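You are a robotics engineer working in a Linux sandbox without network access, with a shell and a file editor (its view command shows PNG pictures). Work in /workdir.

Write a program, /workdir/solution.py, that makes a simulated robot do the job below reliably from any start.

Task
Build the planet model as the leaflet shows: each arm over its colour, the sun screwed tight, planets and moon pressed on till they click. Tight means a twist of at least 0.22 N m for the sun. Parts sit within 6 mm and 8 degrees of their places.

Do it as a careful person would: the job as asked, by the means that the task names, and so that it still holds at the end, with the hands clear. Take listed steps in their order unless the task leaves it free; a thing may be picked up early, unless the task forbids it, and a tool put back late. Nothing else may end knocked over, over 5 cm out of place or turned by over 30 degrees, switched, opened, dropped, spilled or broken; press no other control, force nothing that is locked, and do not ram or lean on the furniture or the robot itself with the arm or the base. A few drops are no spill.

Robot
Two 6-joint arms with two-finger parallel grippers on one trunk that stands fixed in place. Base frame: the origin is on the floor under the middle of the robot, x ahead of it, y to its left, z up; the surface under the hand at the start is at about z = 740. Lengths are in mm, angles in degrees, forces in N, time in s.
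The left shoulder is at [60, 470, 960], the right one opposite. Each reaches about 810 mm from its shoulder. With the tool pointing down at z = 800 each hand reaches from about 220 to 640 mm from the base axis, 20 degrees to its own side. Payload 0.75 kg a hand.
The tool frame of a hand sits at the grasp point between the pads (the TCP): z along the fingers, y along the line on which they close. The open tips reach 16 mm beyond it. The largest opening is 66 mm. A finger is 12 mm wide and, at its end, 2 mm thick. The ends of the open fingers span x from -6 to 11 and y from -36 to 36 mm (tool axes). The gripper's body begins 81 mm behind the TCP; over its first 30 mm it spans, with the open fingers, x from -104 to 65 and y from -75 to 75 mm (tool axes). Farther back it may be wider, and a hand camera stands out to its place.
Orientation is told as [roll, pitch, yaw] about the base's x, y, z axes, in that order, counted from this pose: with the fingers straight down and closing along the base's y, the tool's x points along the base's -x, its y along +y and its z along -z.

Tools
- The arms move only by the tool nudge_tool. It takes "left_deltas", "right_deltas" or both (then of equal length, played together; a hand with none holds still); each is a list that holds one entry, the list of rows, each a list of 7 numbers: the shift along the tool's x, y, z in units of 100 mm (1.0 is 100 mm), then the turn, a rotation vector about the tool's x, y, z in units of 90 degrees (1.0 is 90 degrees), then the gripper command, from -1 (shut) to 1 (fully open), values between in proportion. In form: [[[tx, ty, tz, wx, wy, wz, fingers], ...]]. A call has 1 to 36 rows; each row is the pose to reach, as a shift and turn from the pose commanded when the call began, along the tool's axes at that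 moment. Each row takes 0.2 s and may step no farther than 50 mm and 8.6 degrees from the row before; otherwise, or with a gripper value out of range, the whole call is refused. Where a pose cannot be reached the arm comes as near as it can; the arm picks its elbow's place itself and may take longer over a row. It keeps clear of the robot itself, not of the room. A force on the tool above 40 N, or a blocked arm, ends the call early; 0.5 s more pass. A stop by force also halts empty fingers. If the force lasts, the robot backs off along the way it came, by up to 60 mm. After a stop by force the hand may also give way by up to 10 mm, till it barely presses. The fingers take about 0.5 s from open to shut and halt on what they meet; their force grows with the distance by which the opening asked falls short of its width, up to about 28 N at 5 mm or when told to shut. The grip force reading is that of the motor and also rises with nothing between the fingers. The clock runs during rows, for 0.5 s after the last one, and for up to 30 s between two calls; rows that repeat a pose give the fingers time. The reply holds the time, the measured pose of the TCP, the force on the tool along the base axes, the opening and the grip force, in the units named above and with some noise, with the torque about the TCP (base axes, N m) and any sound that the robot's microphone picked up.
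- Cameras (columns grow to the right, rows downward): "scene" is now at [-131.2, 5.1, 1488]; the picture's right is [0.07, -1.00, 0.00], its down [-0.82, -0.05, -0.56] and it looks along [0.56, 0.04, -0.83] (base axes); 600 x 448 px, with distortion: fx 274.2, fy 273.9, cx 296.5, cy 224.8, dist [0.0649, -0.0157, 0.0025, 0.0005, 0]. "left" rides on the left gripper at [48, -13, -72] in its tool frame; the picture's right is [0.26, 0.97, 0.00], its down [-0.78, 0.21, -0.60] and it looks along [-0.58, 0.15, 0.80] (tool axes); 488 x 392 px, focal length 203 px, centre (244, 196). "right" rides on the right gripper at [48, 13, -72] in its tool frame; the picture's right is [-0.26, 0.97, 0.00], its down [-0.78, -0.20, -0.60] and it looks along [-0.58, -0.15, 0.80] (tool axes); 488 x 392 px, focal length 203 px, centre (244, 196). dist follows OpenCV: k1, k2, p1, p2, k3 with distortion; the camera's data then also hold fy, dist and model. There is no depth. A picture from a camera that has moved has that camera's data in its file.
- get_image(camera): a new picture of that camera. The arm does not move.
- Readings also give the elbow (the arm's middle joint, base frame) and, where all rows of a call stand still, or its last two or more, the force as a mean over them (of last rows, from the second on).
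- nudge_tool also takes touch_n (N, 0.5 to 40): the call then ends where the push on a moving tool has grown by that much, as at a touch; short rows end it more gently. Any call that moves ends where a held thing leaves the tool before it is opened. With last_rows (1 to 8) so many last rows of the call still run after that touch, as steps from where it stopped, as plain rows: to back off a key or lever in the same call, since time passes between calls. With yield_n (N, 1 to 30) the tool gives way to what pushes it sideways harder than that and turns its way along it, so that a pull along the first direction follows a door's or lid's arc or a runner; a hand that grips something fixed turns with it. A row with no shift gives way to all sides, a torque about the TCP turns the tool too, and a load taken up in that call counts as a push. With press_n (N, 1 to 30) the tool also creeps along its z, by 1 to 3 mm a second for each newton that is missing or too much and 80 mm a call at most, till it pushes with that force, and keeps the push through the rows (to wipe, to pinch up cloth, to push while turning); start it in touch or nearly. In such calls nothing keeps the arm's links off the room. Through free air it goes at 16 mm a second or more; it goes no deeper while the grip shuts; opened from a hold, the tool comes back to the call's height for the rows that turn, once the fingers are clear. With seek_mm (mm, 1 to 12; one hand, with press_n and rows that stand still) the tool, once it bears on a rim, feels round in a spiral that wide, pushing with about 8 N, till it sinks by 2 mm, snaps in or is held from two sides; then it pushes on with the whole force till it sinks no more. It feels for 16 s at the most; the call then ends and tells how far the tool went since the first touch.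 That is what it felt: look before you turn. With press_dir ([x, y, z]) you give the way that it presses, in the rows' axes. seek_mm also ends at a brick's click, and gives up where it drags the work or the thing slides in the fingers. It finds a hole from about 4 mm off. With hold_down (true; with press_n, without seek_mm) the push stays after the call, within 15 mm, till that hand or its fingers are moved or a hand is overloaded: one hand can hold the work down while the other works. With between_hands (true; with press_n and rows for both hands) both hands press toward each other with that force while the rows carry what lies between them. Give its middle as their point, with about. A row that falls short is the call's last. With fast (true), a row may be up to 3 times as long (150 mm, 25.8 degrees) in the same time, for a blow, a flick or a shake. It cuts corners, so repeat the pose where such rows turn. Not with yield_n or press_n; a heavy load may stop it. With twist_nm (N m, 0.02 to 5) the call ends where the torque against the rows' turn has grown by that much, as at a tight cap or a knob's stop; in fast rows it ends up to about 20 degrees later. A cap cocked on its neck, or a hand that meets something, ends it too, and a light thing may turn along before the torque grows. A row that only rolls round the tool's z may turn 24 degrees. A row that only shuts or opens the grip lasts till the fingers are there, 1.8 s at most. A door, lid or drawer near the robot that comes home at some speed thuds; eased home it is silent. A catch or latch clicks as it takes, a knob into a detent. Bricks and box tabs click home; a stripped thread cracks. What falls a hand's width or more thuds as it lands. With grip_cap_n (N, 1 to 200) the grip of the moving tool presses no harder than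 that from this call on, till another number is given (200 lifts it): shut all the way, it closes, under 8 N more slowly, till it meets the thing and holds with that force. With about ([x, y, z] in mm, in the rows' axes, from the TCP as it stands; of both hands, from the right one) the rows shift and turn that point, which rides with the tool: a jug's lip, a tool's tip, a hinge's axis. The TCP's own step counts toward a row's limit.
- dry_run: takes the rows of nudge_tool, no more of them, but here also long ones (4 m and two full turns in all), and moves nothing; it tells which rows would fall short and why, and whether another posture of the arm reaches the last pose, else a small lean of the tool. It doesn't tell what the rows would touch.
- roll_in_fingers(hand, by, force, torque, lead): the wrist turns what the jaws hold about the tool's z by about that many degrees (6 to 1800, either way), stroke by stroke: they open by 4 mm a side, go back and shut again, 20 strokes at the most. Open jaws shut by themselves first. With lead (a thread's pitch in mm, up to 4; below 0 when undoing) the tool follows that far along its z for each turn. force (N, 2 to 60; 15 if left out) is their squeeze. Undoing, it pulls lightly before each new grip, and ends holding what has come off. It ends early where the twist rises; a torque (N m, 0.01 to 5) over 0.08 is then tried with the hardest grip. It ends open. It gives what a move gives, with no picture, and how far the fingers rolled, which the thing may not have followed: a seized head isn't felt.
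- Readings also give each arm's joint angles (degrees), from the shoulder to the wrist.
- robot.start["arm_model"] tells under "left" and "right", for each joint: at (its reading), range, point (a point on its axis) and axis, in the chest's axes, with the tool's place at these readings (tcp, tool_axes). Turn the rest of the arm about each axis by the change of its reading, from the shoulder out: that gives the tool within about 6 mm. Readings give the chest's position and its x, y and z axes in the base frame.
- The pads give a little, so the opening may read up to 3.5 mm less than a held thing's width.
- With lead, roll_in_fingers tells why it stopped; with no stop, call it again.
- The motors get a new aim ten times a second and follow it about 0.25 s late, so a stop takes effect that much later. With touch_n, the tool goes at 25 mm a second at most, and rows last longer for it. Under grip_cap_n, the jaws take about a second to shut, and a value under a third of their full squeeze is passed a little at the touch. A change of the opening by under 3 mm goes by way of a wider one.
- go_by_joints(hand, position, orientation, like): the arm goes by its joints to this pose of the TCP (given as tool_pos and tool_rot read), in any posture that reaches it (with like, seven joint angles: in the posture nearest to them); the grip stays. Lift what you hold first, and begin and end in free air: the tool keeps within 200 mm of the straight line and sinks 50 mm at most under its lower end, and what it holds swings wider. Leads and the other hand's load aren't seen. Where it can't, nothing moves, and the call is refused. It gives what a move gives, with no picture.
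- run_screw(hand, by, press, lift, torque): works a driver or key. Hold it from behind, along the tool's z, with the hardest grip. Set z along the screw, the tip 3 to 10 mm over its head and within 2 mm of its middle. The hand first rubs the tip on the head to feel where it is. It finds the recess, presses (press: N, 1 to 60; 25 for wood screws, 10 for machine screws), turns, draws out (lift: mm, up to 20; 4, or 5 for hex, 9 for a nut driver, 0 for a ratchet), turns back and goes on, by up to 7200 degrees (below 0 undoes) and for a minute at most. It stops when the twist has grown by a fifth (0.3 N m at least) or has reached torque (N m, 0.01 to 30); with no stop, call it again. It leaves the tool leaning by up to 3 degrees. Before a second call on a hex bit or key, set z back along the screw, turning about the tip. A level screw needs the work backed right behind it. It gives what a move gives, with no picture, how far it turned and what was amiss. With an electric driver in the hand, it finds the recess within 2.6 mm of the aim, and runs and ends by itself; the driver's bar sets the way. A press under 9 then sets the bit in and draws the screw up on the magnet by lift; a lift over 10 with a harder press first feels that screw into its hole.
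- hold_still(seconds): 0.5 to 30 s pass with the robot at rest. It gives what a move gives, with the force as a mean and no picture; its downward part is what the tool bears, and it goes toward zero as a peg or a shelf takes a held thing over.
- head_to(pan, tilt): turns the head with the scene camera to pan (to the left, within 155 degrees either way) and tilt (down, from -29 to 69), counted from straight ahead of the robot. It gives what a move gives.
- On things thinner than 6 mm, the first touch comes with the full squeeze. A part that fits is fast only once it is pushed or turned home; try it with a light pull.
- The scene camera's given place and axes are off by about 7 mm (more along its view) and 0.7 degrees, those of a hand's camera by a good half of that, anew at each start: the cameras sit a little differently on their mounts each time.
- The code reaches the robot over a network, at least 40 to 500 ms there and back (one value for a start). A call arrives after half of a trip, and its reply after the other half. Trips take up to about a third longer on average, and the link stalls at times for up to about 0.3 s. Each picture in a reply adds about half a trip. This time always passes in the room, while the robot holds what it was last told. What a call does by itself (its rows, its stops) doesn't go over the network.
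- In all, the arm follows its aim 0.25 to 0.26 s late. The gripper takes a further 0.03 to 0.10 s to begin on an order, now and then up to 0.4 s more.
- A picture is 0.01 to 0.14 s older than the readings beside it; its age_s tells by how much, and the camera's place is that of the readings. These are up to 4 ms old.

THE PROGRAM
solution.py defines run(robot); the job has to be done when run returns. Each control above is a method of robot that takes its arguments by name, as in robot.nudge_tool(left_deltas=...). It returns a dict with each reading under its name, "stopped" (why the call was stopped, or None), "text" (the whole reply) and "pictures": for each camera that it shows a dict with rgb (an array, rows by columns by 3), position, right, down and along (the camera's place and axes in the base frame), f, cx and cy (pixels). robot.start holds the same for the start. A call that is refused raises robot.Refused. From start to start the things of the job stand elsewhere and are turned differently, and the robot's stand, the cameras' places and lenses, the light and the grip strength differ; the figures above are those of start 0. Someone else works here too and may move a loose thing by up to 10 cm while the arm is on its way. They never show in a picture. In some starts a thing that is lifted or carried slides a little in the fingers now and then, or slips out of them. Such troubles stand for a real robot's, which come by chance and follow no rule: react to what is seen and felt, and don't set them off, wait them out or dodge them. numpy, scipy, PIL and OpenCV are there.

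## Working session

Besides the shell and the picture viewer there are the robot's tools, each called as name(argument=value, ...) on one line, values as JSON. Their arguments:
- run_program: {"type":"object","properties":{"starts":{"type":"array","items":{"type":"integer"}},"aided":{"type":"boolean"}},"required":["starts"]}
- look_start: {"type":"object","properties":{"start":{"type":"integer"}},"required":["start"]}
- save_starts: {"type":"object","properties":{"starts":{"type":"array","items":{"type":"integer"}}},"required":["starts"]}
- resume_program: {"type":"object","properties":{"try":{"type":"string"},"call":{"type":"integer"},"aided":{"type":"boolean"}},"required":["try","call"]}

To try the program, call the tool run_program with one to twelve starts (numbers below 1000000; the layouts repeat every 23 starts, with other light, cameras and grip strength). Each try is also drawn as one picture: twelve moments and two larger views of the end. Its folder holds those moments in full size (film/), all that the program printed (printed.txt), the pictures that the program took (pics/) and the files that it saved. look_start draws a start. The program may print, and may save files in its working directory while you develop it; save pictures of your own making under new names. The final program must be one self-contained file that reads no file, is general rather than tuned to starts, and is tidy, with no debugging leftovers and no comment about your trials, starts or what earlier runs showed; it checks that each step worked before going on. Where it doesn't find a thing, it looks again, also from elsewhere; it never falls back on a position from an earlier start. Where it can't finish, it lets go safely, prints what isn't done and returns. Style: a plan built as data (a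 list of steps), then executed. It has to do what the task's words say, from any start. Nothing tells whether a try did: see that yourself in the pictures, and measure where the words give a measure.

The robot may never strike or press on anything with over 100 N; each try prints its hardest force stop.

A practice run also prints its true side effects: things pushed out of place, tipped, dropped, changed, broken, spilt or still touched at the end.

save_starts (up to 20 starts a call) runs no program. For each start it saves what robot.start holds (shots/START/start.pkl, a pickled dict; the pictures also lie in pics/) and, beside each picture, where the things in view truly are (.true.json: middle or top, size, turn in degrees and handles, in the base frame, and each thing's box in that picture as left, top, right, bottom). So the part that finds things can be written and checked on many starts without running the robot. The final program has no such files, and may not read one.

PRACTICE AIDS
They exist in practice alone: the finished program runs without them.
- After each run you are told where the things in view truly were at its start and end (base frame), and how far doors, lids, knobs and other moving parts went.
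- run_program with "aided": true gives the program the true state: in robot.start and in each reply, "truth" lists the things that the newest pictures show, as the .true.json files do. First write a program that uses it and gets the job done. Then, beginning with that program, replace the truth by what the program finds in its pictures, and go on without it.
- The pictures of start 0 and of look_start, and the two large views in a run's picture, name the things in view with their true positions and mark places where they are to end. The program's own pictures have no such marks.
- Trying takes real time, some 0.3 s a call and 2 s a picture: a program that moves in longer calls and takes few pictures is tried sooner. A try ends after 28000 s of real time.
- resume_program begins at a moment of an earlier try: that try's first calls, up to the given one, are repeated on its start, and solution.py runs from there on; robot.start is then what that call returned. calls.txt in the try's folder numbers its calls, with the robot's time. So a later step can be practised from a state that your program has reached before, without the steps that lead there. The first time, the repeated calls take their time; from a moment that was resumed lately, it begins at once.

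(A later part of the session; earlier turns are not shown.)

```bash
cd /workdir && sed -n 360,830p solution.py
```

```text
TABLE = 740.
WOOD = np.array([170., 125, 75])


class View:
    """A picture with its camera; colours are scaled so that the table looks alike in all."""

    def __init__(self, picture, arm=None):
        self.arm, self.read = arm, arm and arm.q - arm.offset
        self.focal = np.array([picture['f'], picture.get('fy', picture['f'])], float)
        self.centre = np.array([picture['cx'], picture['cy']], float)
        self.dist = picture.get('dist')
        self.pose = read_camera(picture)
        self.width = arm.width if arm else None
        self.locate()
        self.raw = np.asarray(picture['rgb'])
        woods = arm.woods if arm else []
        if len(woods) < 20:
            woods.append(self.wood_colour())
        self.gain = (WOOD / np.median(woods, 0)).astype('f4')

    def colours(self, uv, how=cv2.INTER_LINEAR):
        return sample(self.raw, uv, how) * self.gain

    def riding(self, frame):
        """This view with its camera told in another frame."""
        view = copy(self)
        view.pose = frame.inverse() @ self.pose
        return view

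    def shows(self, points):
        uv = self.project(points)
        u, v = np.moveaxis(np.where(self.inside(uv)[..., None], uv, 0).astype(int), -1, 0)
        return (u > 0) & (self.free[v, u] > 0) & ((points - self.pose.p) @ self.pose.R[:, 2] > 15)

    def locate(self):
        if self.arm:
            self.tool = self.arm.forward(self.read + self.arm.offset)
            self.pose = self.tool @ self.arm.mount

    def project(self, points, pose=None):
        pose = pose or self.pose
        local = (points - pose.p) @ pose.R
        xy = np.clip(local[..., :2] / np.maximum(local[..., 2:], 1), -2, 2)
        if self.dist is not None:
            k1, k2, p1, p2, _ = self.dist
            x, y, r2 = xy[..., :1], xy[..., 1:], np.minimum((xy * xy).sum(-1, keepdims=True), 3)
            xy = xy * (1 + k1 * r2 + k2 * r2 * r2) + np.concatenate(
                [2 * p1 * x * y + p2 * (r2 + 2 * x * x), p1 * (r2 + 2 * y * y) + 2 * p2 * x * y], -1)
        return xy * self.focal + self.centre

    def inside(self, uv, margin=2):
        return np.all((uv >= margin) & (uv < np.array(self.raw.shape[1::-1]) - margin), -1)

    def wood_colour(self):
        uv = self.project(table_grid(230, 760, -600, 600, 8)).reshape(-1, 2)
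        u, v = uv[self.inside(uv)].astype(int).T
        seen = self.raw[v, u].astype(float) + 1
        seen = seen[(seen[:, 0] > 1.35 * seen[:, 2]) & (seen[:, 0] > seen[:, 1]) & (seen[:, 0] > 60)]
        return np.median(seen, 0) if len(seen) > 30 else WOOD

    @cached_property
    def free(self):
        """The pixels that the hand's own fingers do not cover."""
        mask = np.ones(self.raw.shape[:2], 'u1')
        for points in finger_points(FINGER_OUTLINE, self.width) if self.arm else ():
            local = self.arm.mount.inverse()(points)
            local = local[local[:, 2] > 6]
            outline = cv2.convexHull((local[:, :2] / local[:, 2:] * self.focal + self.centre).astype('i4'))
            cv2.fillConvexPoly(mask, outline, 0)
        return cv2.erode(mask, np.ones((3, 3)), iterations=2)

    def bare_wood(self):
        red, green, blue = np.log(cv2.GaussianBlur(self.raw * self.gain, (0, 0), 1) + 2).transpose(2, 0, 1)
        warm = green - blue
        wood = (warm > .27) & (warm < .95) & (abs(red - green - .6 * warm) < .13) & (green > np.log(35))
        return cv2.morphologyEx(wood.astype('u1'), cv2.MORPH_OPEN, np.ones((5, 5))) > 0


def table_grid(x0, x1, y0, y1, step, z=TABLE):
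    x, y = np.meshgrid(np.arange(x0, x1, step), np.arange(y0, y1, step))
    return np.dstack([x, y, np.full(x.shape, z)])


def sample(image, uv, how=cv2.INTER_LINEAR):
    return cv2.remap(image, uv[..., 0].astype('f4'), uv[..., 1].astype('f4'), how)


# ----------------------------------------------------------------- the dial
# Its frame lies in the middle of its face, with x along the green arrow.

FACE = 20.5
ARROWS = ('green', 'yellow', 'red', 'grey', 'orange', 'blue')
ARROW_COLOURS = np.array([[90., 170, 100], [230, 190, 50], [200, 50, 45],
                          [130, 130, 135], [225, 130, 60], [50, 100, 190]])
FACE_COLOUR = np.array([50., 52, 80])
ARROW_SHAPE = np.array([[81.6, 0, 0], [35.7, 11.25, 0], [45.6, 0, 0], [35.7, -11.25, 0]])


def arrow_edges():
    """Points on the arrows' outlines, with their outward normals and the arrow's number."""
    spans = (np.linspace(.2, .9, 10), np.linspace(.3, .7, 3), np.linspace(.3, .7, 3), np.linspace(.1, .8, 10))
    edges = [(a + (b - a) * s, np.cross(unit(b - a), EZ))
             for a, b, span in zip(ARROW_SHAPE, np.roll(ARROW_SHAPE, -1, 0), spans) for s in span]
    turned = np.concatenate([np.array(edges) @ rot_z(k * np.pi / 3).T for k in range(6)])
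    return turned[:, 0], turned[:, 1], np.repeat(np.arange(6), len(edges))


EDGE_POINTS, EDGE_NORMALS, EDGE_ARROW = arrow_edges()


def spot_dial(view, middle, radius, yaws):
    """Rough pose of the dial near a place, by matching its face; and how well it matches."""
    def opponents(rgb):
        return np.dstack([rgb[..., 0] - rgb[..., 2], rgb[..., 1] - rgb[..., 0]])

    corner, size = np.array(middle[:2]) - radius - 100, 2 * radius + 200
    grid = table_grid(corner[0], corner[0] + size, corner[1], corner[1] + size, 2, TABLE + FACE)
    flat = opponents(view.colours(view.project(grid)))
    best = (-1, None)
    for yaw in yaws:
        face = np.tile(WOOD.astype('f4'), (100, 100, 1))
        cv2.circle(face, (50, 50), 48, FACE_COLOUR.tolist(), -1)
        for k, colour in enumerate(ARROW_COLOURS):
            shape = (ARROW_SHAPE @ rot_z(yaw + k * np.pi / 3).T)[:, :2] / 2 + 50
            cv2.fillPoly(face, [(shape * 8).astype('i4')], colour.tolist(), shift=3)
        _, score, _, at = cv2.minMaxLoc(cv2.matchTemplate(flat, opponents(face), cv2.TM_CCOEFF_NORMED))
        if score > best[0]:
            best = (score, Pose([*(corner + 100 + 2 * np.array(at)), TABLE + FACE], rot_z(yaw)))
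    return best[1], best[0]


def trace_arrows(view, dial, width):
    """Finds the arrows' edges within width pixels of where this dial pose puts them."""
    uv = view.project(dial(EDGE_POINTS))
    along = unit(view.project(dial(EDGE_POINTS + np.cross(EZ, EDGE_NORMALS) * .1)) - uv)
    out = view.project(dial(EDGE_POINTS + EDGE_NORMALS * .1)) - uv
    out = unit(out - along * (out * along).sum(1, keepdims=True))
    steps = np.arange(-width - 1, width + 1.01, .5)
    strip = view.colours(uv[:, None] + out[:, None] * steps[:, None], cv2.INTER_CUBIC)
    contrast = ARROW_COLOURS[EDGE_ARROW] - FACE_COLOUR
    level = np.einsum('ijk,ik->ij', strip, contrast / (contrast ** 2).sum(1, keepdims=True))
    fall = level[:, :-2] - level[:, 2:]
    fall = fall[:, :-2] / 4 + fall[:, 1:-1] / 2 + fall[:, 2:] / 4
    i, row = np.clip(fall.argmax(1), 1, fall.shape[1] - 2), np.arange(len(uv))
    a, b, c = fall[row, i - 1], fall[row, i], fall[row, i + 1]
    shift = steps[i + 2] + .5 * np.clip(.5 * (a - c) / (a - 2 * b + c - 1e-9), -1, 1)
    found = uv + out * shift[:, None]
    beyond = view.colours((found + 3 * out)[:, None])[:, 0]
    good = (b > .08) & (beyond[:, 2] > beyond[:, 0]) & view.inside(uv, 4)
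    return found, out, good


def fit_dial(view, dial, level):
    """Fits the dial to its arrows' edges; returns the pose and how many edge points agree."""
    free = [0, 1, 5] if level else list(range(6))
    for width in (10, 6, 3, 2, 2):
        found, out, good = trace_arrows(view, dial, width)
        if good.sum() < 15:
            return dial, 0

        def moved(x):
            change = np.zeros(6)
            change[free] = x[1:]
            return Pose(dial.p + change[:3], turn(change[3:] / 100) @ dial.R)

        def misfit(x):
            gaps = ((view.project(moved(x)(EDGE_POINTS)) - found) * out).sum(1)[good] + x[0]
            return np.r_[gaps, 3 * x[0], x[1:] * (.1 if width > 6 else .001)]

        fit = least_squares(misfit, np.zeros(len(free) + 1), loss='cauchy', f_scale=width / 6)
        dial = moved(fit.x)
    return dial, int((abs(fit.fun[:good.sum()]) < .6).sum())


def calibrate(arms, sightings, dials):
    """Fits the arms' joint offsets, camera mounts and bases, and the dial's places, to the sightings.

    A sighting is (view, the dial's pose in the camera, which of the dial's places).
    Returns the places and how far off each sighting is.
    """
    def unpack(x):
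        for arm, y in zip(arms, x[:34].reshape(2, 17)):
            arm.offset = rad(y[:6])
            arm.mount = Pose(arm.given_mount.p + y[6:9], arm.given_mount.R @ turn(rad(y[9:12])))
            arm.base = Pose(arm.nominal.base.p + y[12:15], turn(rad([*y[15:], 0])))
        return [Pose(dial.p + y[:3], rot_z(rad(y[3])) @ dial.R)
                for dial, y in zip(dials, x[34:].reshape(-1, 4))]

    def misfit(x):
        places, gaps = unpack(x), []
        for view, seen, k in sightings:
            view.locate()
            dial = view.pose @ seen
            twist = dial.R @ places[k].R.T
            gaps += [(dial.p - places[k].p) / .4, deg((twist - twist.T)[[2, 0, 1], [1, 2, 0]] / 2) / .15]
        spread = [3, 2, 2, 4, 2, 3, 8, 8, 8, .6, .6, .6, 3, 3, 3, 1, 1] * 2 + [50, 50, .2, 20] * len(dials)
        return np.concatenate(gaps + [x / spread])

    fit = least_squares(misfit, np.zeros(34 + 4 * len(dials)), loss='soft_l1', f_scale=2)
    gaps = misfit(fit.x)[:6 * len(sightings)].reshape(-1, 6)
    return unpack(fit.x), .4 * norm(gaps[:, :3], axis=1)


# ---------------------------------------------------------------- the parts

def box(x, y, z):
    return np.array([[a, b, c] for a in x for b in y for c in z], float)


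def prism(radius, low, high, sides=20, x=0.):
    a = (np.arange(sides) + .5) * 2 * np.pi / sides
    return np.array([[x + radius * np.cos(t), radius * np.sin(t), z] for t in a for z in (low, high)])


def beads(a, b, radius):
    line = np.linspace(a, b, 2 + int(norm(np.subtract(b, a)) / (1.5 * radius)))
    return np.c_[line, np.full(len(line), radius)]


def bead_ring(radius, z, size, count):
    return np.c_[prism(radius, z, z, count)[::2], np.full(count, size)]


@dataclass(eq=False)
class Part:
    name: str
    kind: str
    paint: str
    solids: list            # convex point sets that show the paint; a number is a ball's radius
    balls: np.ndarray       # balls that stand for it as an obstacle
    radius: float
    foot: float = 0         # height of its origin when it stands upright
    hole: np.ndarray = None     # the upper rim of its bore
    pins: tuple = ()        # (distance from the hub, height) of an arm's pins
    pose: Pose = None
    fitted: bool = False

    @property
    def spots(self):
        """Points at which its paint shows."""
        if self.foot:
            return np.vstack([rim(self.radius * .6, z * self.radius, 4) for z in (-.3, .3)])
        return self.balls[self.balls[:, 2] < 8, :3]

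    @property
    def lying(self):
        return bool(self.pose.tilt > .3)

    @property
    def banded(self):
        return self.name == 'orange planet'

    def bottom(self, pose):
        """The height of its lowest point at a pose."""
        return min(pose.p[2] - solid if np.isscalar(solid) else pose(solid)[:, 2].min() for solid in self.solids)

    @cached_property
    def rests(self):
        """The rotations in which it lies steady on its side."""
        if self.kind == 'arm':
            return [rot_y(7.5 / self.pins[-1][0]) @ turn(EX * side * np.pi / 2) for side in (1, -1)]
        if not self.foot:
            return [rot_y(np.pi / 2)] * (self.kind == 'collar')
        tilts = [rot_y(tilt) for tilt in rad(np.arange(30, 150))]
        falls = np.diff([-self.bottom(Pose(3 * R[:, 2], R)) for R in tilts]) < 0
        return [tilts[k] for k in 1 + np.flatnonzero(falls[:-1] & ~falls[1:])]

    def placed_balls(self, pose=None):
        return (pose or self.pose).carry(self.balls)


HUB_HEIGHT, HUB_FLATS, SOCKET, STUD = 12., 21.6, 8., 7.
BOARD, BOARD_RIM, RING_STAND = 6., 10.5, 15.
FLANGE_TOP, POST_TOP, SUN_SEAT, STUD_TOP = 8., 90.5, 93.5, 103.5      # above the dial's face
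# The boards' half sizes and their pegs as balls; the ring's stand is in the middle of the second.
BOARDS = (((119, 129), [(-85, y, 8, 4.5) for y in range(-100, 101, 40)] + [(72, 100, 8, 4.5)]),
          ((125, 125), [(x, y, 10, 2) for x in (-75, 0, 75) for y in (-75, 0, 75)]))


def rim(radius, z, sides=20):
    return prism(radius, z, z, sides)[::2]


def arm_part(colour, *pins):
    """Origin under the middle of the hub, x along the bar."""
    end = max(x for x, _ in pins) + 6
    cuts = np.linspace(10, end, 2 + int(end / 60))
    solids = [prism(12.5, 0, HUB_HEIGHT, 6)] + [box(x, (-5, 5), (0, 4)) for x in zip(cuts, cuts[1:])]
    balls = [bead_ring(6.5, 6, 6, 6), beads((16, 0, 4), (end - 4, 0, 4), 4)]
    balls += [beads((x, 0, 8), (x, 0, height - 4), 4) for x, height in pins]
    return Part(colour + ' arm', 'arm', colour, solids, np.vstack(balls), HUB_FLATS / 2,
                hole=rim(5.9, HUB_HEIGHT, 6), pins=pins)


def ball_part(name, radius, paint=None, kind='planet', stem=(4.5, SOCKET), ledge=0):
    """Origin in the middle of the ball, with the socket or stem below it."""
    foot = radius + stem[1]
    solids = [radius, prism(stem[0], -foot, 0)] + [prism(ledge, -2, 0)] * bool(ledge)
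    balls = [[0, 0, 0, radius], [0, 0, stem[0] - foot, stem[0]]]
    balls += list(bead_ring(ledge - 3, -1, 3, 16)) * bool(ledge)
    return Part(name, kind, paint or name.split()[0], solids, np.array(balls, float), radius, foot)


def make_parts():
    parts = [arm_part('yellow', (160, 106)), arm_part('orange', (130, 91)), arm_part('red', (106, 90)),
             arm_part('blue', (85, 76), (111, 80)), arm_part('green', (66, 65)), arm_part('grey', (50, 55)),
             ball_part('sun', 25.3, 'gold', 'sun', (7.5, 16)), ball_part('yellow planet', 17, ledge=20),
             ball_part('orange planet', 20), ball_part('red planet', 8.5), ball_part('blue planet', 10.5),
             ball_part('green planet', 10), ball_part('grey planet', 7.5), ball_part('white moon', 6.5),
             Part('brass collar', 'collar', 'brass', [prism(11, 0, 14)], bead_ring(4, 7, 7, 6), 11,
                  hole=rim(6.1, 14)),
             Part('planet ring', 'ring', 'cream', [prism(29, 0, 4, 32)], bead_ring(26, 2, 3, 30), 29,
                  hole=rim(17.4, 4, 32))]
    return {part.name: part for part in parts}


# ------------------------------------------------------- room to move about

def convex(corners):
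    """Half-spaces and surface points of the hull of some corners."""
    hull = ConvexHull(corners)
    planes = np.unique(hull.equations.round(4), axis=0)
    ends = hull.points[hull.simplices]
    points = [a + (b - a) * s for a, b in zip(ends.reshape(-1, 3), np.roll(ends, 1, 1).reshape(-1, 3))
              for s in np.linspace(0, 1, 2 + int(norm(b - a) / 22))]
    return planes, np.unique(np.round(points, 1), axis=0)


# A finger, with y counted outward from its pad, and the rest of the hand.
TIP = 16.3
FINGERTIP = box((-2.5, 7.5), (0, 2.5), (TIP,))
FINGER = convex(np.vstack([FINGERTIP, box((-20, 25), (0, 28), (-35,)),
                           box((-25, 31), (0, 30), (-52,)), box((-25, 30), (10, 32), (-81,))]))
FINGER_OUTLINE = convex(np.vstack([FINGERTIP, box((-9, 11), (0,), (-14,)),
                                   box((-16, 13), (0,), (-45,)), box((-20, 25), (16, 28), (-35,)),
                                   box((-25, 31), (16, 30), (-52,)), box((-25, 30), (16, 32), (-81,))]))[1]
PAD_MIDDLE = 2.5
HAND_BODY = [convex(b) for b in (box((-32, 24), (-75, 75), (-110, -81)),
                                 np.vstack([box((38, 57), (-25, 25), (-65,)), box((24, 68), (-25, 25), (-100, -82))]),
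                                 box((-104, -32), (-30, 30), (-150, -85)),
                                 box((-35, 35), (-35, 35), (-230, -110)))]
BODY_POINTS = np.vstack([points for _, points in HAND_BODY])


def finger_points(points, opening):
    one = points + EY * opening / 2
    return one, one * [1, -1, 1]


def depth_outside(points, planes):
    return (points @ planes[:, :3].T + planes[:, 3]).max(-1)


class Floor:
    """A height map of whatever lies on the table."""

    X0, X1, Y0, Y1, CELL = 100., 1000., -800., 800., 2.5

    def __init__(self):
        self.grid = table_grid(self.X0, self.X1, self.Y0, self.Y1, self.CELL)
        self.height = self.grid[..., 2].copy()

    def cells(self, points):
        cell = np.round((np.asarray(points)[..., :2] - [self.X0, self.Y0]) / self.CELL).astype('i4')
        return np.clip(cell, 0, np.array(self.height.shape[::-1], 'i4') - 1)

    def __call__(self, points):
        cell = self.cells(points)
        return self.height[cell[..., 1], cell[..., 0]]

    def lay(self, points):
        """Sets the ground under a convex shape to the shape's top."""
        cv2.fillConvexPoly(self.height, cv2.convexHull(self.cells(points)), float(points[:, 2].max()))

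    def under(self, other):
        """This ground with another height map on top of it."""
        floor = copy(self)
        floor.height = np.maximum(self.height, other)
        return floor


def clutter_heights(scene, floor, dial):
    """How high the big things about may be: up to where the scene camera sees wood behind them."""
    ground = floor.grid[::4, ::4]
    levels = np.arange(0, 340, 10.)
    uv = scene.project(ground[:, :, None] + levels[:, None] * EZ)
    u, v = np.where(scene.inside(uv)[..., None], uv, 0).astype(int).transpose(3, 0, 1, 2)
    clear = scene.bare_wood()[v, u] & (u > 0)
    heights = np.where(clear.any(-1), levels[clear.argmax(-1)], levels[-1])
    heights[norm(ground[..., :2] - dial.p[:2], axis=-1) < 125] = 0
    heights[ground[..., 0] < 260] = 0
    heights = cv2.morphologyEx(heights, cv2.MORPH_OPEN, np.ones((5, 5)))
    heights = cv2.dilate(cv2.morphologyEx(heights, cv2.MORPH_CLOSE, np.ones((5, 5))), np.ones((2, 2)))
    return TABLE + cv2.resize(heights, floor.height.shape[::-1], interpolation=cv2.INTER_NEAREST)


class Room:
    """Obstacles as a height map and balls (x, y, z, radius)."""

    def __init__(self, floor, balls):
        self.floor, self.balls = floor, balls

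    def hand_gaps(self, tool, opening):
        """Clearance of a hand from the floor, also as the fingertips begin to close, and from the balls."""
        points = tool(np.vstack([*finger_points(FINGER[1], opening), *finger_points(FINGERTIP, max(opening - 9, 0)),
                                 BODY_POINTS]))
        low = (points[:, 2] - self.floor(points)).min()
        local = tool.inverse()(self.balls[:, :3])
        near = norm(local + EZ * 90, axis=1) < 190
        if not near.any():
            return low, 50.
        local, radii = local[near], self.balls[near, 3]
        mirrored = np.c_[local[:, 0], abs(local[:, 1]) - opening / 2, local[:, 2]]
        gaps = [depth_outside(mirrored, FINGER[0])] + [depth_outside(local, p) for p, _ in HAND_BODY]
        return low, (np.min(gaps, 0) - radii).min()

    def ball_gaps(self, balls):
        low = (balls[:, 2] - balls[:, 3] - self.floor(balls)).min()
        return low, (cdist(balls[:, :3], self.balls[:, :3]) - balls[:, 3:] - self.balls[:, 3]).min()

    def clearance(self, arm, q, opening, load=None):
        """Least clearance of hand, forearm and a load given as balls in the tool's frame."""
        tool, points, _ = arm.chain(q)
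        balls = np.c_[np.linspace(points[2], points[3], 6), np.full(6, 45.)]
        if load is not None:
            balls = np.vstack([balls, tool.carry(load)])
        return min(*self.hand_gaps(tool, opening), *self.ball_gaps(balls))

    def route(self, arm, start, goal, opening, load=None, margin=22.):
        """Joint vectors from start to goal along the lowest way that passes over everything."""
        ends = [self.clearance(arm, q, opening, load) - 2 for q in (start, goal)]
        best, best_legs = -15, None
        for height in (0, 820, 860, 900, 940, 980, 1030, 1090):
            for pulls in ((0, 0), (.6, .6), (0, .6), (.6, 0)):
                legs = [start, *raised(arm, start, height, pulls[0]), *raised(arm, goal, height, pulls[1])[::-1], goal]
                spare = np.inf
                for q in np.vstack([np.linspace(a, b, 2 + int(abs((b - a) * JOINT_SCALE).max() / 14))
                                    for a, b in zip(legs, legs[1:])]):
                    wanted = min(margin, *(gap + .12 * norm((q - end) * JOINT_SCALE)
                                           for gap, end in zip(ends, (start, goal))))
                    spare = min(spare, self.clearance(arm, q, opening, load) - wanted)
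                    if spare <= best:
                        break
                if spare > best:
                    best, best_legs = spare, legs[1:]
                if best >= 0:
                    return best_legs
        if best_legs is None:
            raise Trouble(f'no free way for the {arm.side} hand')
        return best_legs


def raised(arm, q, height, pull):
    """Joint vectors that lift the tool to a height, drawing it in by pull and as reach demands."""
    tool, steps = arm.forward(q), []
    inward = unit((arm.base.p - tool.p) * [1, 1, 0])
    rise = max(height - tool.p[2], 0)
    for lift in np.linspace(0, rise, 1 + int(np.ceil(rise / 45)))[1:]:
        goal = tool + lift * (EZ + pull * inward)
        wrist = goal.p - goal.R[:, 2] * HAND - arm.base.p
        excess = norm(wrist[:2]) - np.sqrt(max(WRIST_REACH ** 2 - wrist[2] ** 2, 0))
        q = np.clip(arm.inverse(goal + inward * max(excess, 0)), JOINT_LOW, JOINT_HIGH)
        steps.append(q)
    return steps


# ------------------------------------------------------------ seeing a part
# A paint is a few clusters of (redness, warmth, brightness): their middles, then their spreads.
```

```bash
cd /workdir && sed -n 830,1325p solution.py
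```

```text
PAINTS = {
    'wood': [(.121, .45, 4.8, .024, .05, .22), (.149, .52, 4.4, .023, .06, .35)],
    'yellow': [(-.048, .80, 4.9, .035, .12, .23), (-.114, 1.16, 4.4, .042, .15, .40)],
    'orange': [(.273, .60, 4.7, .034, .10, .23), (.270, .77, 4.5, .033, .08, .30),
               (.317, .94, 4.0, .052, .15, .31)],
    'red': [(.827, .53, 3.9, .132, .12, .34), (.729, .27, 4.5, .150, .06, .24)],
    'blue': [(-.065, -.03, 4.5, .177, .19, .46), (-.198, -.32, 4.4, .080, .06, .31)],
    'green': [(-.387, .44, 4.7, .070, .06, .25), (-.333, .57, 4.2, .160, .09, .31)],
    'grey': [(.096, .26, 4.2, .026, .07, .30), (.058, .12, 4.7, .018, .04, .26)],
    'white': [(.060, .19, 5.1, .017, .04, .24), (.079, .32, 4.5, .026, .06, .25)],
    'cream': [(.041, .35, 5.1, .015, .04, .25)],
    'brass': [(.020, .85, 4.5, .053, .11, .40), (.012, 1.46, 3.6, .055, .20, .23)],
    'gold': [(-.126, 1.46, 4.5, .098, .37, .42), (-.405, 2.32, 4.2, .100, .24, .25)],
    'night': [(.063, -.18, 4.2, .028, .08, .21)],
}
TRAITS = np.array([[1, 0, 1 / 3], [-1.35, 1, 1 / 3], [.35, -1, 1 / 3]], 'f4')
CLUSTERS = np.vstack(list(PAINTS.values()))
CLUSTER_PAINT = np.array([name for name, clusters in PAINTS.items() for _ in clusters])
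LOOK_ALIKE = ({'grey', 'white', 'cream'}, {'yellow', 'brass', 'gold'})


def likeness(rgb, paint):
    """From -1 for what is surely not this paint to 1 for what surely is."""
    traits = np.log(rgb + 6) @ TRAITS
    middles, weights = CLUSTERS[:, :3], 1 / (2.6 * CLUSTERS[:, 3:] ** 2)
    density = (np.concatenate([traits, -traits * traits], -1) @ np.c_[2 * weights * middles, weights].T.astype('f4')
               - ((weights * middles ** 2).sum(1) + np.log(CLUSTERS[:, 3:]).sum(1)).astype('f4'))
    kin = next((group for group in LOOK_ALIKE if paint in group), {paint})
    handicap = np.array([99 if name in kin else 2 * (name != 'wood') for name in CLUSTER_PAINT], 'f4')
    other = np.maximum((density - handicap).max(-1), -1)
    return np.tanh((density[..., CLUSTER_PAINT == paint].max(-1) - other) / 3)


def silhouettes(view, solids, pose):
    """For each solid in front of the camera: the corners of its outline, in space and in the picture."""
    eye, shapes = pose.inverse()(view.pose.p), []
    for solid in solids:
        if np.isscalar(solid):
            near = min(solid / norm(eye), .9)
            solid = rim(solid * np.sqrt(1 - near ** 2), solid * near, 40) @ aligning(EZ, unit(eye)).T
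        local = view.pose.inverse()(pose(solid))
        if local[:, 2].min() > 12:
            uv = local[:, :2] / local[:, 2:] * view.focal + view.centre
            order = cv2.convexHull(uv.astype('f4'), returnPoints=False)[:, 0]
            shapes.append((solid[order], uv[order], local[order, 2]))
    return shapes


def outline(view, part, pose):
    """Visible points of a part's outline: their places on it, outward normals, and which rim its bore."""
    shapes = silhouettes(view, part.solids, pose)
    bored = part.hole is not None and pose.inverse()(view.pose.p)[2] > part.hole[0, 2] + 20
    bores = silhouettes(view, [part.hole], pose) if bored else []
    rows = [np.zeros((0, 6))]
    for k, (corners, uv, depth) in enumerate(shapes + bores):
        sides = np.roll(uv, -1, 0) - uv
        lengths = norm(sides, axis=1)
        ends = np.cumsum(lengths)
        at = np.linspace(0, ends[-1], int(np.clip(ends[-1] / 2.5, 8, 70)), endpoint=False)
        i = np.minimum(np.searchsorted(ends, at, 'right'), len(uv) - 1)
        j, share = (i + 1) % len(uv), 1 - (ends[i] - at) / np.maximum(lengths[i], 1e-6)
        spots = uv[i] + sides[i] * share[:, None]
        share = share * depth[i] / (share * depth[i] + (1 - share) * depth[j])
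        points = corners[i] + (corners[j] - corners[i]) * share[:, None]
        keep, bore = view.shows(pose(points)), k >= len(shapes)
        for other in shapes[:k] + shapes[k + 1:] if not bore else []:
            normals = unit(np.roll(other[1], -1, 0) - other[1])[:, ::-1] * [1, -1]
            keep &= ((spots[:, None] - other[1]) * normals).sum(2).max(1) > 1.5
        normals = unit(sides[i])[:, ::-1] * ([-1, 1] if bore else [1, -1])
        rows.append(np.c_[points, normals, np.full(len(at), bore)][keep])
    rows = np.vstack(rows)
    return rows[:, :3], rows[:, 3:5], rows[:, 5] > 0


def own_colours(view, part, pose):
    """A likeness learnt from what the picture shows on the part and round about it."""
    mask = np.zeros(view.free.shape, 'u1')
    for solids, value in ((part.solids, 1), ([part.hole] * (part.kind == 'ring'), 0)):
        for _, uv, _ in silhouettes(view, solids, pose):
            cv2.fillConvexPoly(mask, (uv * 8).astype('i4'), value, shift=3)
    inside, outside = (cv2.distanceTransform(area, cv2.DIST_L2, 3) for area in (mask, 1 - mask))
    samples = [np.log(view.raw[area & (view.free > 0)] * view.gain + 8)
               for area in ((inside > 2.5) & (inside < 12), (outside > 4) & (outside < 14))]
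    if min(map(len, samples)) < 20:
        return None
    trees = [KDTree(colours[::1 + len(colours) // 400] @ TRAITS * [3, 2, 1]) for colours in samples]

    def judge(rgb):
        own, other = (tree.query(np.log(rgb + 8) @ TRAITS * [3, 2, 1], 12)[0].mean(-1) for tree in trees)
        return np.tanh(np.log((other + .03) / (own + .03)))
    return judge


def trace_part(view, part, pose, reach, judge):
    """Looks for the part's edge within reach (mm) of its outline: points, normals, offsets, success."""
    points, normals, bore = outline(view, part, pose)
    if not len(points):
        return points, normals, np.zeros(0), bore
    width = np.clip(round(reach * view.focal[0] / norm(pose.p - view.pose.p)), 2, 14)
    steps, row = np.arange(-width - 3, width + 3.01, .5), np.arange(len(points))[:, None]
    lines = view.project(pose(points))[:, None] + normals[:, None] * steps[:, None]
    strip = sum(view.colours(lines + normals[:, None, ::-1] * [k, -k]) for k in (-.8, 0, .8)) / 3
    level = judge(strip) if judge else likeness(strip, part.paint)
    level = np.where(bore[:, None], 3 * np.log(strip.sum(2) + 20), level)
    level[sample(view.free, lines, cv2.INTER_NEAREST) == 0] = np.nan
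    step = sum(level[:, 6 - k:-6 - k] - level[:, 6 + k:len(steps) - 6 + k] for k in (2, 4, 6)) / 3
    step = np.nan_to_num(step) * (1 - .3 * (steps[6:-6] / width) ** 2)
    window = step.argmax(1)[:, None] + np.arange(3, 10)
    sharp = (norm(strip[row, window + 1] - strip[row, window - 1], axis=2) + 1e-3) ** 4
    return points, normals, (sharp * steps[window]).sum(1) / sharp.sum(1), step.max(1) > .6


OUTLINE_BIAS = .4       # pixels by which a whole outline may seem wider or narrower than it is


def refit(part, pose, views, spread, reaches=(7, 4, 2, 1.2), judge=None, axes=np.eye(3)):
    """Fits a part's pose to its outline; spread tells how far it may shift along the axes, and turn.

    Returns the pose and the share of its visible outline that agrees with the pictures.
    """
    scale, start = np.r_[spread[:3], rad(spread[3:])], pose
    x, agreement = np.zeros(6), 0

    def placed(x):
        return Pose(start.p + axes @ (x * scale)[:3], turn((x * scale)[3:]) @ start.R)

    for reach in reaches:
        slopes, gaps, count = [], [], 12
        for view in views:
            points, normals, offsets, good = trace_part(view, part, pose, reach, judge)
            here = view.project(pose(points[good]))
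            slopes.append(np.transpose([((view.project(placed(x + d / 100)(points[good])) - here)
                                         * normals[good]).sum(1) * 100 for d in np.eye(6)]))
            gaps.append(offsets[good])
            count += len(points)
        if sum(map(len, gaps)) < 8:
            return start, 0
        gaps, change = np.concatenate(gaps), np.zeros(7)
        slopes = np.c_[np.vstack(slopes), np.full(len(gaps), OUTLINE_BIAS)]
        for size in np.geomspace(2 * reach, .5 + reach / 6, 6):
            weighted = slopes.T / (1 + ((gaps - slopes @ change) / size) ** 2) ** 2 * 40 / (40 + len(gaps))
            change = np.linalg.solve(weighted @ slopes + np.eye(7), weighted @ gaps - np.r_[x, 0])
        x = x + change[:6]
        pose, agreement = placed(x), (abs(gaps - slopes @ change) < 1.1).sum() / count
    return pose, agreement


def fit_held(part, held, view, doubt):
    """Fits a part in the fingers, in the tool's frame: where it was, or where it has slid to.

    It may be turned by about doubt degrees.  One picture tells little of how far away it is.
    """
    view, fall = view.riding(view.tool), aligning(EZ, unit(view.tool.R[2] * [-1, 0, -1]))
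    fits, ray = [], aligning(EZ, unit(held.p - view.pose.p))
    for pose in (held, refit(part, held, [view], [2, .5, 5, doubt, 10, doubt], (8, 6, 4, 2), None, fall)[0]):
        for _ in range(2):
            pose, merit = refit(part, pose, [view], [1.5, .8, .25, doubt, 1 + doubt, doubt], (3, 2, 1.2),
                                own_colours(view, part, pose), ray)
        fits.append((pose, merit))
    pose, merit = fits[int(fits[1][1] > fits[0][1] + .08)]
    if part.banded and merit > .3:
        axis = band_axis(part, pose.p, [view])
        if abs(axis @ pose.R[:, 2]) < np.cos(rad(2.5)):
            pose = Pose(pose.p, aligning(pose.R[:, 2], axis * np.sign(axis @ pose.R[:, 2])) @ pose.R)
    return pose, merit


def pin_edges(view, top):
    """Points on the outline of a pin's rod, stud and flange, and the outline's direction there."""
    across = unit(np.cross(top - view.pose.p, EZ))
    rows = [(side * radius, 0, z, 0, 0, 1) for side in (-1, 1)
            for radius, heights in ((2.9, np.arange(-45, -13, 1.5)), (2, np.arange(-5, -1, .7))) for z in heights]
    rows += [(x, y, -STUD - 1.2 * (y < 0), -y, x, 0) for x, y, _ in rim(4.6, 0, 30) if y < 0 or abs(x) > 2.3]
    rows = np.reshape(rows, (-1, 2, 3)) @ [across, np.cross(EZ, across), EZ]
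    return top + rows[:, 0], rows[:, 1]


def find_pin(views, top, reach):
    """Where the top of a bright metal pin is, and how well its edges stand out from what is near."""
    def strength(shifts, flange):
        total = 0
        for view in views:
            points, along = pin_edges(view, top)
            across = .6 * unit(view.project(points + along / 10) - view.project(points))[:, ::-1] * [1, -1]
            uv = view.project(points + shifts[:, None])
            step = norm(np.log(view.colours(uv + across) + 20) - np.log(view.colours(uv - across) + 20), axis=2)
            weights = np.where(along[:, 2], 1, flange)
            total += np.tanh(step / .25) @ (view.shows(points) * weights) / weights.sum()
        return total / len(views)

    coarse = table_grid(-reach, reach + .1, -reach, reach + .1, .5, 0).reshape(-1, 3)
    about = strength(coarse, 3) - .015 * norm(coarse, axis=1)
    fine = coarse[about.argmax()] + np.mgrid[-1:1.1:.2, -1:1.1:.2, -1:1.1:.25].reshape(3, -1).T
    close = strength(fine, 1) - .02 * fine[:, 2] ** 2
    return top + fine[close.argmax()], about.max() - np.median(about)


WORK_AREA = (220, 880, -660, 660)


def best_views(views, part, pose, count=4):
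    """The views that show the most of a part, from nearest."""
    points = pose(np.vstack([part.spots, rim(part.radius, 0, 8)]))
    merits = np.array([view.shows(points).mean() ** 2 / norm(pose.p - view.pose.p) for view in views])
    return [views[i] for i in np.argsort(-merits)[:count] if merits[i] > .45 * merits.max() > 0]


def overhead(views, grid, measure):
    """The mean of measure(view, pixels) over a level grid, the nearer views counting more."""
    total, weights = np.zeros(grid.shape[:2], 'f4'), np.full(grid.shape[:2], .03, 'f4')
    for view in views:
        coarse = grid[::8, ::8]
        rows, columns = np.nonzero(view.shows(coarse) & (norm(coarse - view.pose.p, axis=2) < 460))
        if len(rows):
            patch = np.s_[8 * rows.min():8 * rows.max() + 8, 8 * columns.min():8 * columns.max() + 8]
            distance = norm(grid[patch] - view.pose.p, axis=2)
            weight = view.shows(grid[patch]) * (view.pose.p[2] - grid[0, 0, 2]) * 200 ** 2 / distance ** 3
            total[patch] += weight * measure(view, view.project(grid[patch]))
            weights[patch] += weight
    return total / weights


def best_matches(evidence, grid, stencils, count):
    """The best places and yaws for some stencils, given as (yaw, picture) and centred on the origin."""
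    scores = np.array([cv2.filter2D(evidence, -1, stencil, borderType=cv2.BORDER_REPLICATE)
                       for _, stencil in stencils])
    score, found = scores.max(0), []
    for _ in range(count):
        at = np.unravel_index(score.argmax(), score.shape)
        found.append(Pose(grid[at], rot_z(stencils[scores[(..., *at)].argmax()][0])))
        score[norm(grid - grid[at], axis=2) < 14] = -9
    return found


def footprint(part, yaw):
    """A stencil of 2 mm cells: plus on the part as seen from above, minus on a band about it."""
    shapes = [rim(part.radius, 0)] if part.foot else [solid @ rot_z(yaw).T for solid in part.solids]
    half = int(max(norm(shape[:, :2], axis=1).max() for shape in shapes) / 2) + 12
    inside = np.zeros((2 * half + 1,) * 2, 'u1')
    for shape in shapes:
        cv2.fillConvexPoly(inside, cv2.convexHull(np.round(shape[:, :2] / 2 + half).astype('i4')), 1)
    away = 2 * cv2.distanceTransform(1 - inside, cv2.DIST_L2, 5)
    band = (away > 2 + part.radius / 4) & (away < 7 + part.radius / 2)
    if part.kind == 'ring':
        cv2.circle(inside, (half, half), 8, 0, -1)
    return (inside / inside.sum() - band / band.sum()).astype('f4')


def guesses(part, views, area, ground, taken):
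    """Likely poses of a part in an area of the table, away from the balls that are taken."""
    height = {'arm': 7, 'collar': 11, 'ring': 17}.get(part.kind, part.foot)
    grid = table_grid(*area, 2, TABLE + height)
    grid[ground(grid) > TABLE + RING_STAND + 2] += EZ * FACE
    evidence = overhead(views, grid, lambda view, uv: likeness(view.colours(uv), part.paint) + 1)
    for x, y, _, radius in taken:
        at = np.round((np.array([x, y]) - grid[0, 0, :2]) / 2).astype(int)
        cv2.circle(evidence, at.tolist(), int(radius / 2 + 2), 0, -1)
    yaws = rad(np.arange(0, 360, 4)) if part.kind == 'arm' else [0]
    found = best_matches(evidence, grid, [(yaw, footprint(part, yaw)) for yaw in yaws], 5)
    return [pose - EZ * {'arm': 4, 'collar': 8, 'ring': 2}.get(part.kind, 0) for pose in found]


def band_axis(part, centre, views):
    """The axis of a banded ball, up to its sign: the direction that is square to all the bands."""
    disc, bands = table_grid(-.8, .81, -.8, .81, .04, 0), []
    depth = np.sqrt(np.maximum(1 - (disc ** 2).sum(2), 0))
    for view in views:
        points = centre + part.radius * (disc + EZ * depth[..., None]) @ aligning(EZ, unit(view.pose.p - centre)).T
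        red, green, _ = np.log(view.colours(view.project(points)) + 6).transpose(2, 0, 1)
        paling, steps = np.gradient(cv2.GaussianBlur(green - red, (0, 0), .7)), np.gradient(points, axis=(0, 1))
        along = steps[1] * paling[0][..., None] - steps[0] * paling[1][..., None]
        bands.append(along[cv2.erode((view.shows(points) & (depth > .55)).astype('u1'), np.ones((3, 3))) > 0])
    bands, weights = np.vstack(bands), 1
    for _ in range(6):
        axis = np.linalg.eigh(bands.T * weights @ bands)[1][:, 0]
        weights = 1 / (1 + (unit(bands) @ axis / .2) ** 2)
    return axis


def painted(view, part, pose):
    """How much of a ball's paint shows where its socket and ledge would stick out, in pixels."""
    mask = np.zeros(view.free.shape, 'u1')
    for solids, value in ((part.solids[1:], 1), (part.solids[:1], 0)):
        for _, uv, _ in silhouettes(view, solids, pose):
            cv2.fillConvexPoly(mask, (uv * 8).astype('i4'), value, shift=3)
    return likeness(view.raw[(mask & view.free) > 0] * view.gain, part.paint).sum()


def ball_turns(part, centre, views):
    """Likely rotations of a ball, by its bands or by where its socket shows: (rotation, doubt, bonus)."""
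    def gain(R):
        return sum(painted(view, part, Pose(centre, R)) for view in views)

    if part.banded:
        axis = band_axis(part, centre, views)
        groups = [([aligning(EZ, EZ if way[2] > .99 else way)], 0, .04 * (way[2] < -.2)) for way in (axis, -axis)]
    else:
        loose = [rot_y(tilt) for tilt in np.arange(Pose(R=part.rests[0]).tilt + .3, np.pi, .3)]
        groups = [([rot_z(yaw) @ R for yaw in rad(np.arange(0, 360, step)) for R in tilts], doubt, cost)
                  for tilts, step, doubt, cost in ((part.rests, 10, 1.5, 0), (loose, 20, 8, .05))]
    upright = gain(np.eye(3))
    for rotations, doubt, cost in groups:
        R = max(rotations, key=gain)
        yield R, doubt, .03 * np.tanh((gain(R) - upright) / 20 - 1) * (R[2, 2] < 1) - cost


def other_poses(part, pose, views, ground):
    """Other ways in which a part that was fitted at a pose may rest: (pose, doubt of its tilt, bonus)."""
    middle = EZ * (0 if part.foot else part.hole[0, 2] / 2)

    def resting(R, centre=pose(middle)):
        height = np.median(ground(centre + rim(part.radius / 2, 0, 8))) - part.bottom(Pose(-R @ middle, R))
        ray = sum(unit(view.pose.p - centre) for view in views)
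        return Pose(centre + ray * np.clip((height - centre[2]) / ray[2], -20, 20) - R @ middle, R)

    upright = resting(rot_z(pose.yaw))
    if not part.banded and (pose.tilt > .05 or abs(upright.p[2] - pose.p[2]) > 3):
        yield upright, 0, 0
    if part.foot:
        for R, doubt, bonus in ball_turns(part, pose.p, views):
            yield resting(R), doubt, bonus
            if part.radius < 9 and doubt < 2:
                yield resting(rot_z(np.pi) @ R, pose.p - SOCKET * R[:, 2]), doubt, bonus
    else:
        yield pose, 8, -.08
        for yaw, R in product([pose.yaw] if part.kind == 'arm' else rad(np.arange(0, 360, 45)), part.rests):
            yield resting(rot_z(yaw) @ R), 2, -.05


def examine(part, guess, views, ground, rise=5.):
    """Fits a part that rests on the ground, about rise off a guess; returns its pose and how well it fits."""
    def judged(pose, merit):
        floors, bottom = ground(pose.p + rim(part.radius / 2, 0, 8)), part.bottom(pose)
        slack = 2 + (part.kind == 'ring') * RING_STAND * (pose.tilt > .1)
        return pose, merit - np.clip(.03 * (max(floors.min() - bottom, bottom - floors.max()) - slack), 0, .3)

    views, shift = best_views(views, part, guess), [10, 10, rise]
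    if not views:
        return guess, 0
    yawing = 8 * (part.kind == 'arm' or guess.tilt > .3)
    first = pose, merit = judged(*refit(part, guess, views, shift + [0, 0, yawing], (9, 6, 4, 2, 1.2)))
    if merit > .1:
        merit *= not part.banded
        for other, doubt, bonus in other_poses(part, first[0], views, ground):
            turning = [doubt, doubt, 15 if doubt or part.kind == 'arm' else 0]
            other, fit = judged(*refit(part, other, views, shift + turning, (6, 4, 2, 1.2)))
            if fit + bonus > merit:
                pose, merit = other, fit + bonus
            if merit > .85:
                break
    if part.kind != 'arm':
        pose = Pose(pose.p, aligning(guess.R[:, 2], pose.R[:, 2]) @ guess.R)
    return pose, merit


def find_boards(views):
    """The poses of the two parts boards, by their rims and their paler wood."""
    def ridges(view, uv):
        light = np.log(view.colours(uv).sum(2) + 20)
        return np.minimum(abs(cv2.GaussianBlur(light, (0, 0), .7) - cv2.GaussianBlur(light, (0, 0), 2.5)), .06)

    grid, poses = table_grid(*WORK_AREA, 2, TABLE + BOARD), []
    evidence, cells = overhead(views, grid, ridges), table_grid(-160, 161, -160, 161, 2, 0)
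    for (size, _), side in zip(BOARDS, (1, -1)):
        stencils = []
        for yaw in rad(np.arange(-10, 10.1)):
            out = (abs(cells @ rot_z(yaw))[..., :2] - size).max(2)
            edge, beside = abs(out + 2) < 5, (abs(out + 2) > 8) & (abs(out + 2) < 16)
            stencils.append((yaw, (edge / edge.sum() - beside / beside.sum()).astype('f4')))
        poses += best_matches(evidence * (side * grid[..., 1] > 0), grid, stencils, 1)
    return [pose - EZ * BOARD for pose in poses]


def board_ground(poses):
    ground = Floor()
    for pose, ((x, y), _) in zip(poses, BOARDS):
        for grown, height in ((1, BOARD_RIM), (-7, BOARD)):
            ground.lay(pose(box((-x - grown, x + grown), (-y - grown, y + grown), (height,))))
    ground.lay(poses[1](rim(16, RING_STAND)))
    return ground


# ------------------------------------------------------ ways to hold a part

SPINS = [Pose(R=rot_z(a)) for a in rad(np.arange(0, 360, 15))]


@dataclass
class Hold:
    """The tool's pose in a part's frame, the width that it grips and its opening on the way in."""
    tool: Pose
    width: float
    opening: float
    cost: float = 0
    deeper: float = 0       # how much farther down the fingers go, unless they touch the ground first

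    def spun(self, spin):
        return replace(self, tool=spin @ self.tool)


def hold_at(point, azimuth, lean, overlap, width, play, cost, middle=PAD_MIDDLE):
    R = leaning(azimuth, lean)
    return Hold(Pose(point - R @ [middle, 0, TIP - overlap], R), width, min(width + play, FULL_OPENING), cost)


def clears_socket(part, hold):
    x, y, z = hold.tool.inverse()(part.balls[1, :3])
    return depth_outside(np.array([x, abs(y) - part.radius, z]), FINGER[0]) > part.balls[1, 3] + 1


def holds(part, for_fitting, tight):
    """Groups of holds; those of a group differ only by a spin that leaves the part's shape as it is.

    Tight holds are shallower and open less, for parts in narrow places.
    """
    groups, play = [], 9 if tight else 14
    steepest = 76 if for_fitting else max(deg(part.pose.tilt) + (12 if part.kind == 'arm' else 45), 76)
    for lean in rad(np.arange(-45 * part.lying, steepest, 3.75 if tight else 7.5)):
        cost, overlap = (lean / .7) ** 2, max(5 * np.tan(np.pi / 4 - abs(lean) / 2), 1.5)
        sideways = np.clip((lean - rad(60)) / rad(30), 0, 1.3) * part.lying
        if part.kind == 'arm':
            azimuths = (30, 150, -30, -150) + (90, -90) * (tight and not for_fitting)
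            height = 8 + (3 + 1.5 * sideways) * tight
            groups += [[hold_at(EZ * height, azimuth, lean, overlap, HUB_FLATS, play, cost)]
                       for azimuth in rad(azimuths)]
            continue
        if part.kind == 'collar':
            hold = hold_at(EZ * (9 + (3 - 3 * sideways) * tight), 0, lean, overlap + 1 + sideways, 22, play, cost)
        elif part.kind == 'ring' and tight:
            corner = 5 * np.clip(lean / .6, -1, 1)
            overlap = (abs(corner) - 5) * abs(np.tan(lean))
            hold = replace(hold_at(EZ * 2.5, 0, lean, overlap, 58, play, 6 * cost, PAD_MIDDLE + corner), deeper=4.5)
        elif part.kind == 'ring':
            hold = hold_at(EZ * 2, 0, lean, 5, 58, play, cost)
        elif part.kind == 'sun':
            if for_fitting and lean > 0:
                continue
            hold = hold_at(np.zeros(3), 0, lean, 9, 50, play + 2, cost, 0 if for_fitting else PAD_MIDDLE)
        else:
            overlap = min(8, part.radius - 2) * (.5 if tight else .75 if part.lying else 1)
            width = 2 * max(part.radius, *(solid[:, 0].max() for solid in part.solids[1:]))
            hold = hold_at(np.zeros(3), 0, lean, overlap, width, play, (2 * lean - .6) ** 2 * for_fitting,
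                           PAD_MIDDLE + 2.5 * (tight and lean > .7))
        groups.append([hold.spun(spin) for spin in SPINS])
        if tight and part.lying and part.foot and lean < rad(76):
            level = [other.spun(Pose(R=part.pose.R.T)) for other in groups[-1]]
            groups.append([other for other in level if clears_socket(part, other)])
    return groups


def effort(arm, room, tool, opening, rises=(0, 12, 30, 60)):
    """How awkward it is to come down to a tool pose; infinite where the arm cannot."""
    qs = [arm.reach(tool)]
    if qs[0] is None:
        return np.inf
    floor, things = room.hand_gaps(tool, opening)
    for rise in rises[1:]:
        if min(floor, things - 1) < .5 or arm.reach(tool + EZ * rise) is None:
            return np.inf
        things = min(things, room.hand_gaps(tool + EZ * rise, opening)[1])
    low = min(floor, (tool(BODY_POINTS)[:, 2] - room.floor(tool(BODY_POINTS))).min() / 4)
    q = qs[0]
    return (np.inf if min(low, things - 1) < .5 else
            6 / things + .7 / low + (q[3] / 1.1) ** 2 + (.38 / q[4]) ** 3 + (q[5] / 2.4) ** 4
            + max(arm.stretch(tool) - WRIST_REACH, 0) / 2 + 4 * max(deg(q[1]) - 67.5, 0) ** 2)


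def cheapest(options):
    return min(options, key=lambda option: option[0], default=(np.inf, None))


def best_target(arm, room, part, hold, targets):
    """The best of some (cost, pose) for a held part; a round one that is to stand may be spun."""
    poses = [(cost, pose @ spin) for cost, pose in targets
             for spin in (SPINS[:1] if part.kind == 'arm' or pose.tilt > .3 else SPINS)]
    return cheapest((cost + effort(arm, room, pose @ hold.tool, hold.width + 8), pose) for cost, pose in poses)


def plan_transfer(arms, room, part, targets, for_fitting, tight):
    """The best (cost, arm, hold, target) to take a part from where it is to one of some (cost, pose)."""
    plans = []
    for arm in arms:
        for group in holds(part, for_fitting, tight):
            cost, hold = cheapest((effort(arm, room, part.pose @ hold.tool, hold.opening), hold) for hold in group)
            if cost < np.inf:
                more, target = best_target(arm, room, part, hold, targets(arm))
                plans.append((cost + more + hold.cost, arm, hold, target))
    return cheapest(plans)


# ----------------------------------------------------------- the work place

PARKED = {'left': rad([10, -25, 115, 0, 85, 0]), 'right': rad([-10, -25, 115, 0, 85, 0])}
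SURVEY = ((660, 70), (660, 260), (660, 450), (480, 480), (480, 280), (300, 480), (300, 280), (320, 60))
DECK = (box((0, 183), (-800, 800), (838,)), box((0, 168), (350, 800), (1000,)), box((0, 168), (-800, -350), (1000,)))
```

```bash
cd /workdir && cp solution.py /tmp/final_A.py && rm -rf /tmp/src_043 && cp -r src /tmp/src_043 && md5sum solution.py && awk 'length>120' solution.py | wc -l && grep -n "open(\|pickle\|import os\|truth" solution.py
```

```text
4f93f97476022860c275620ed7800f9d  solution.py
0
```

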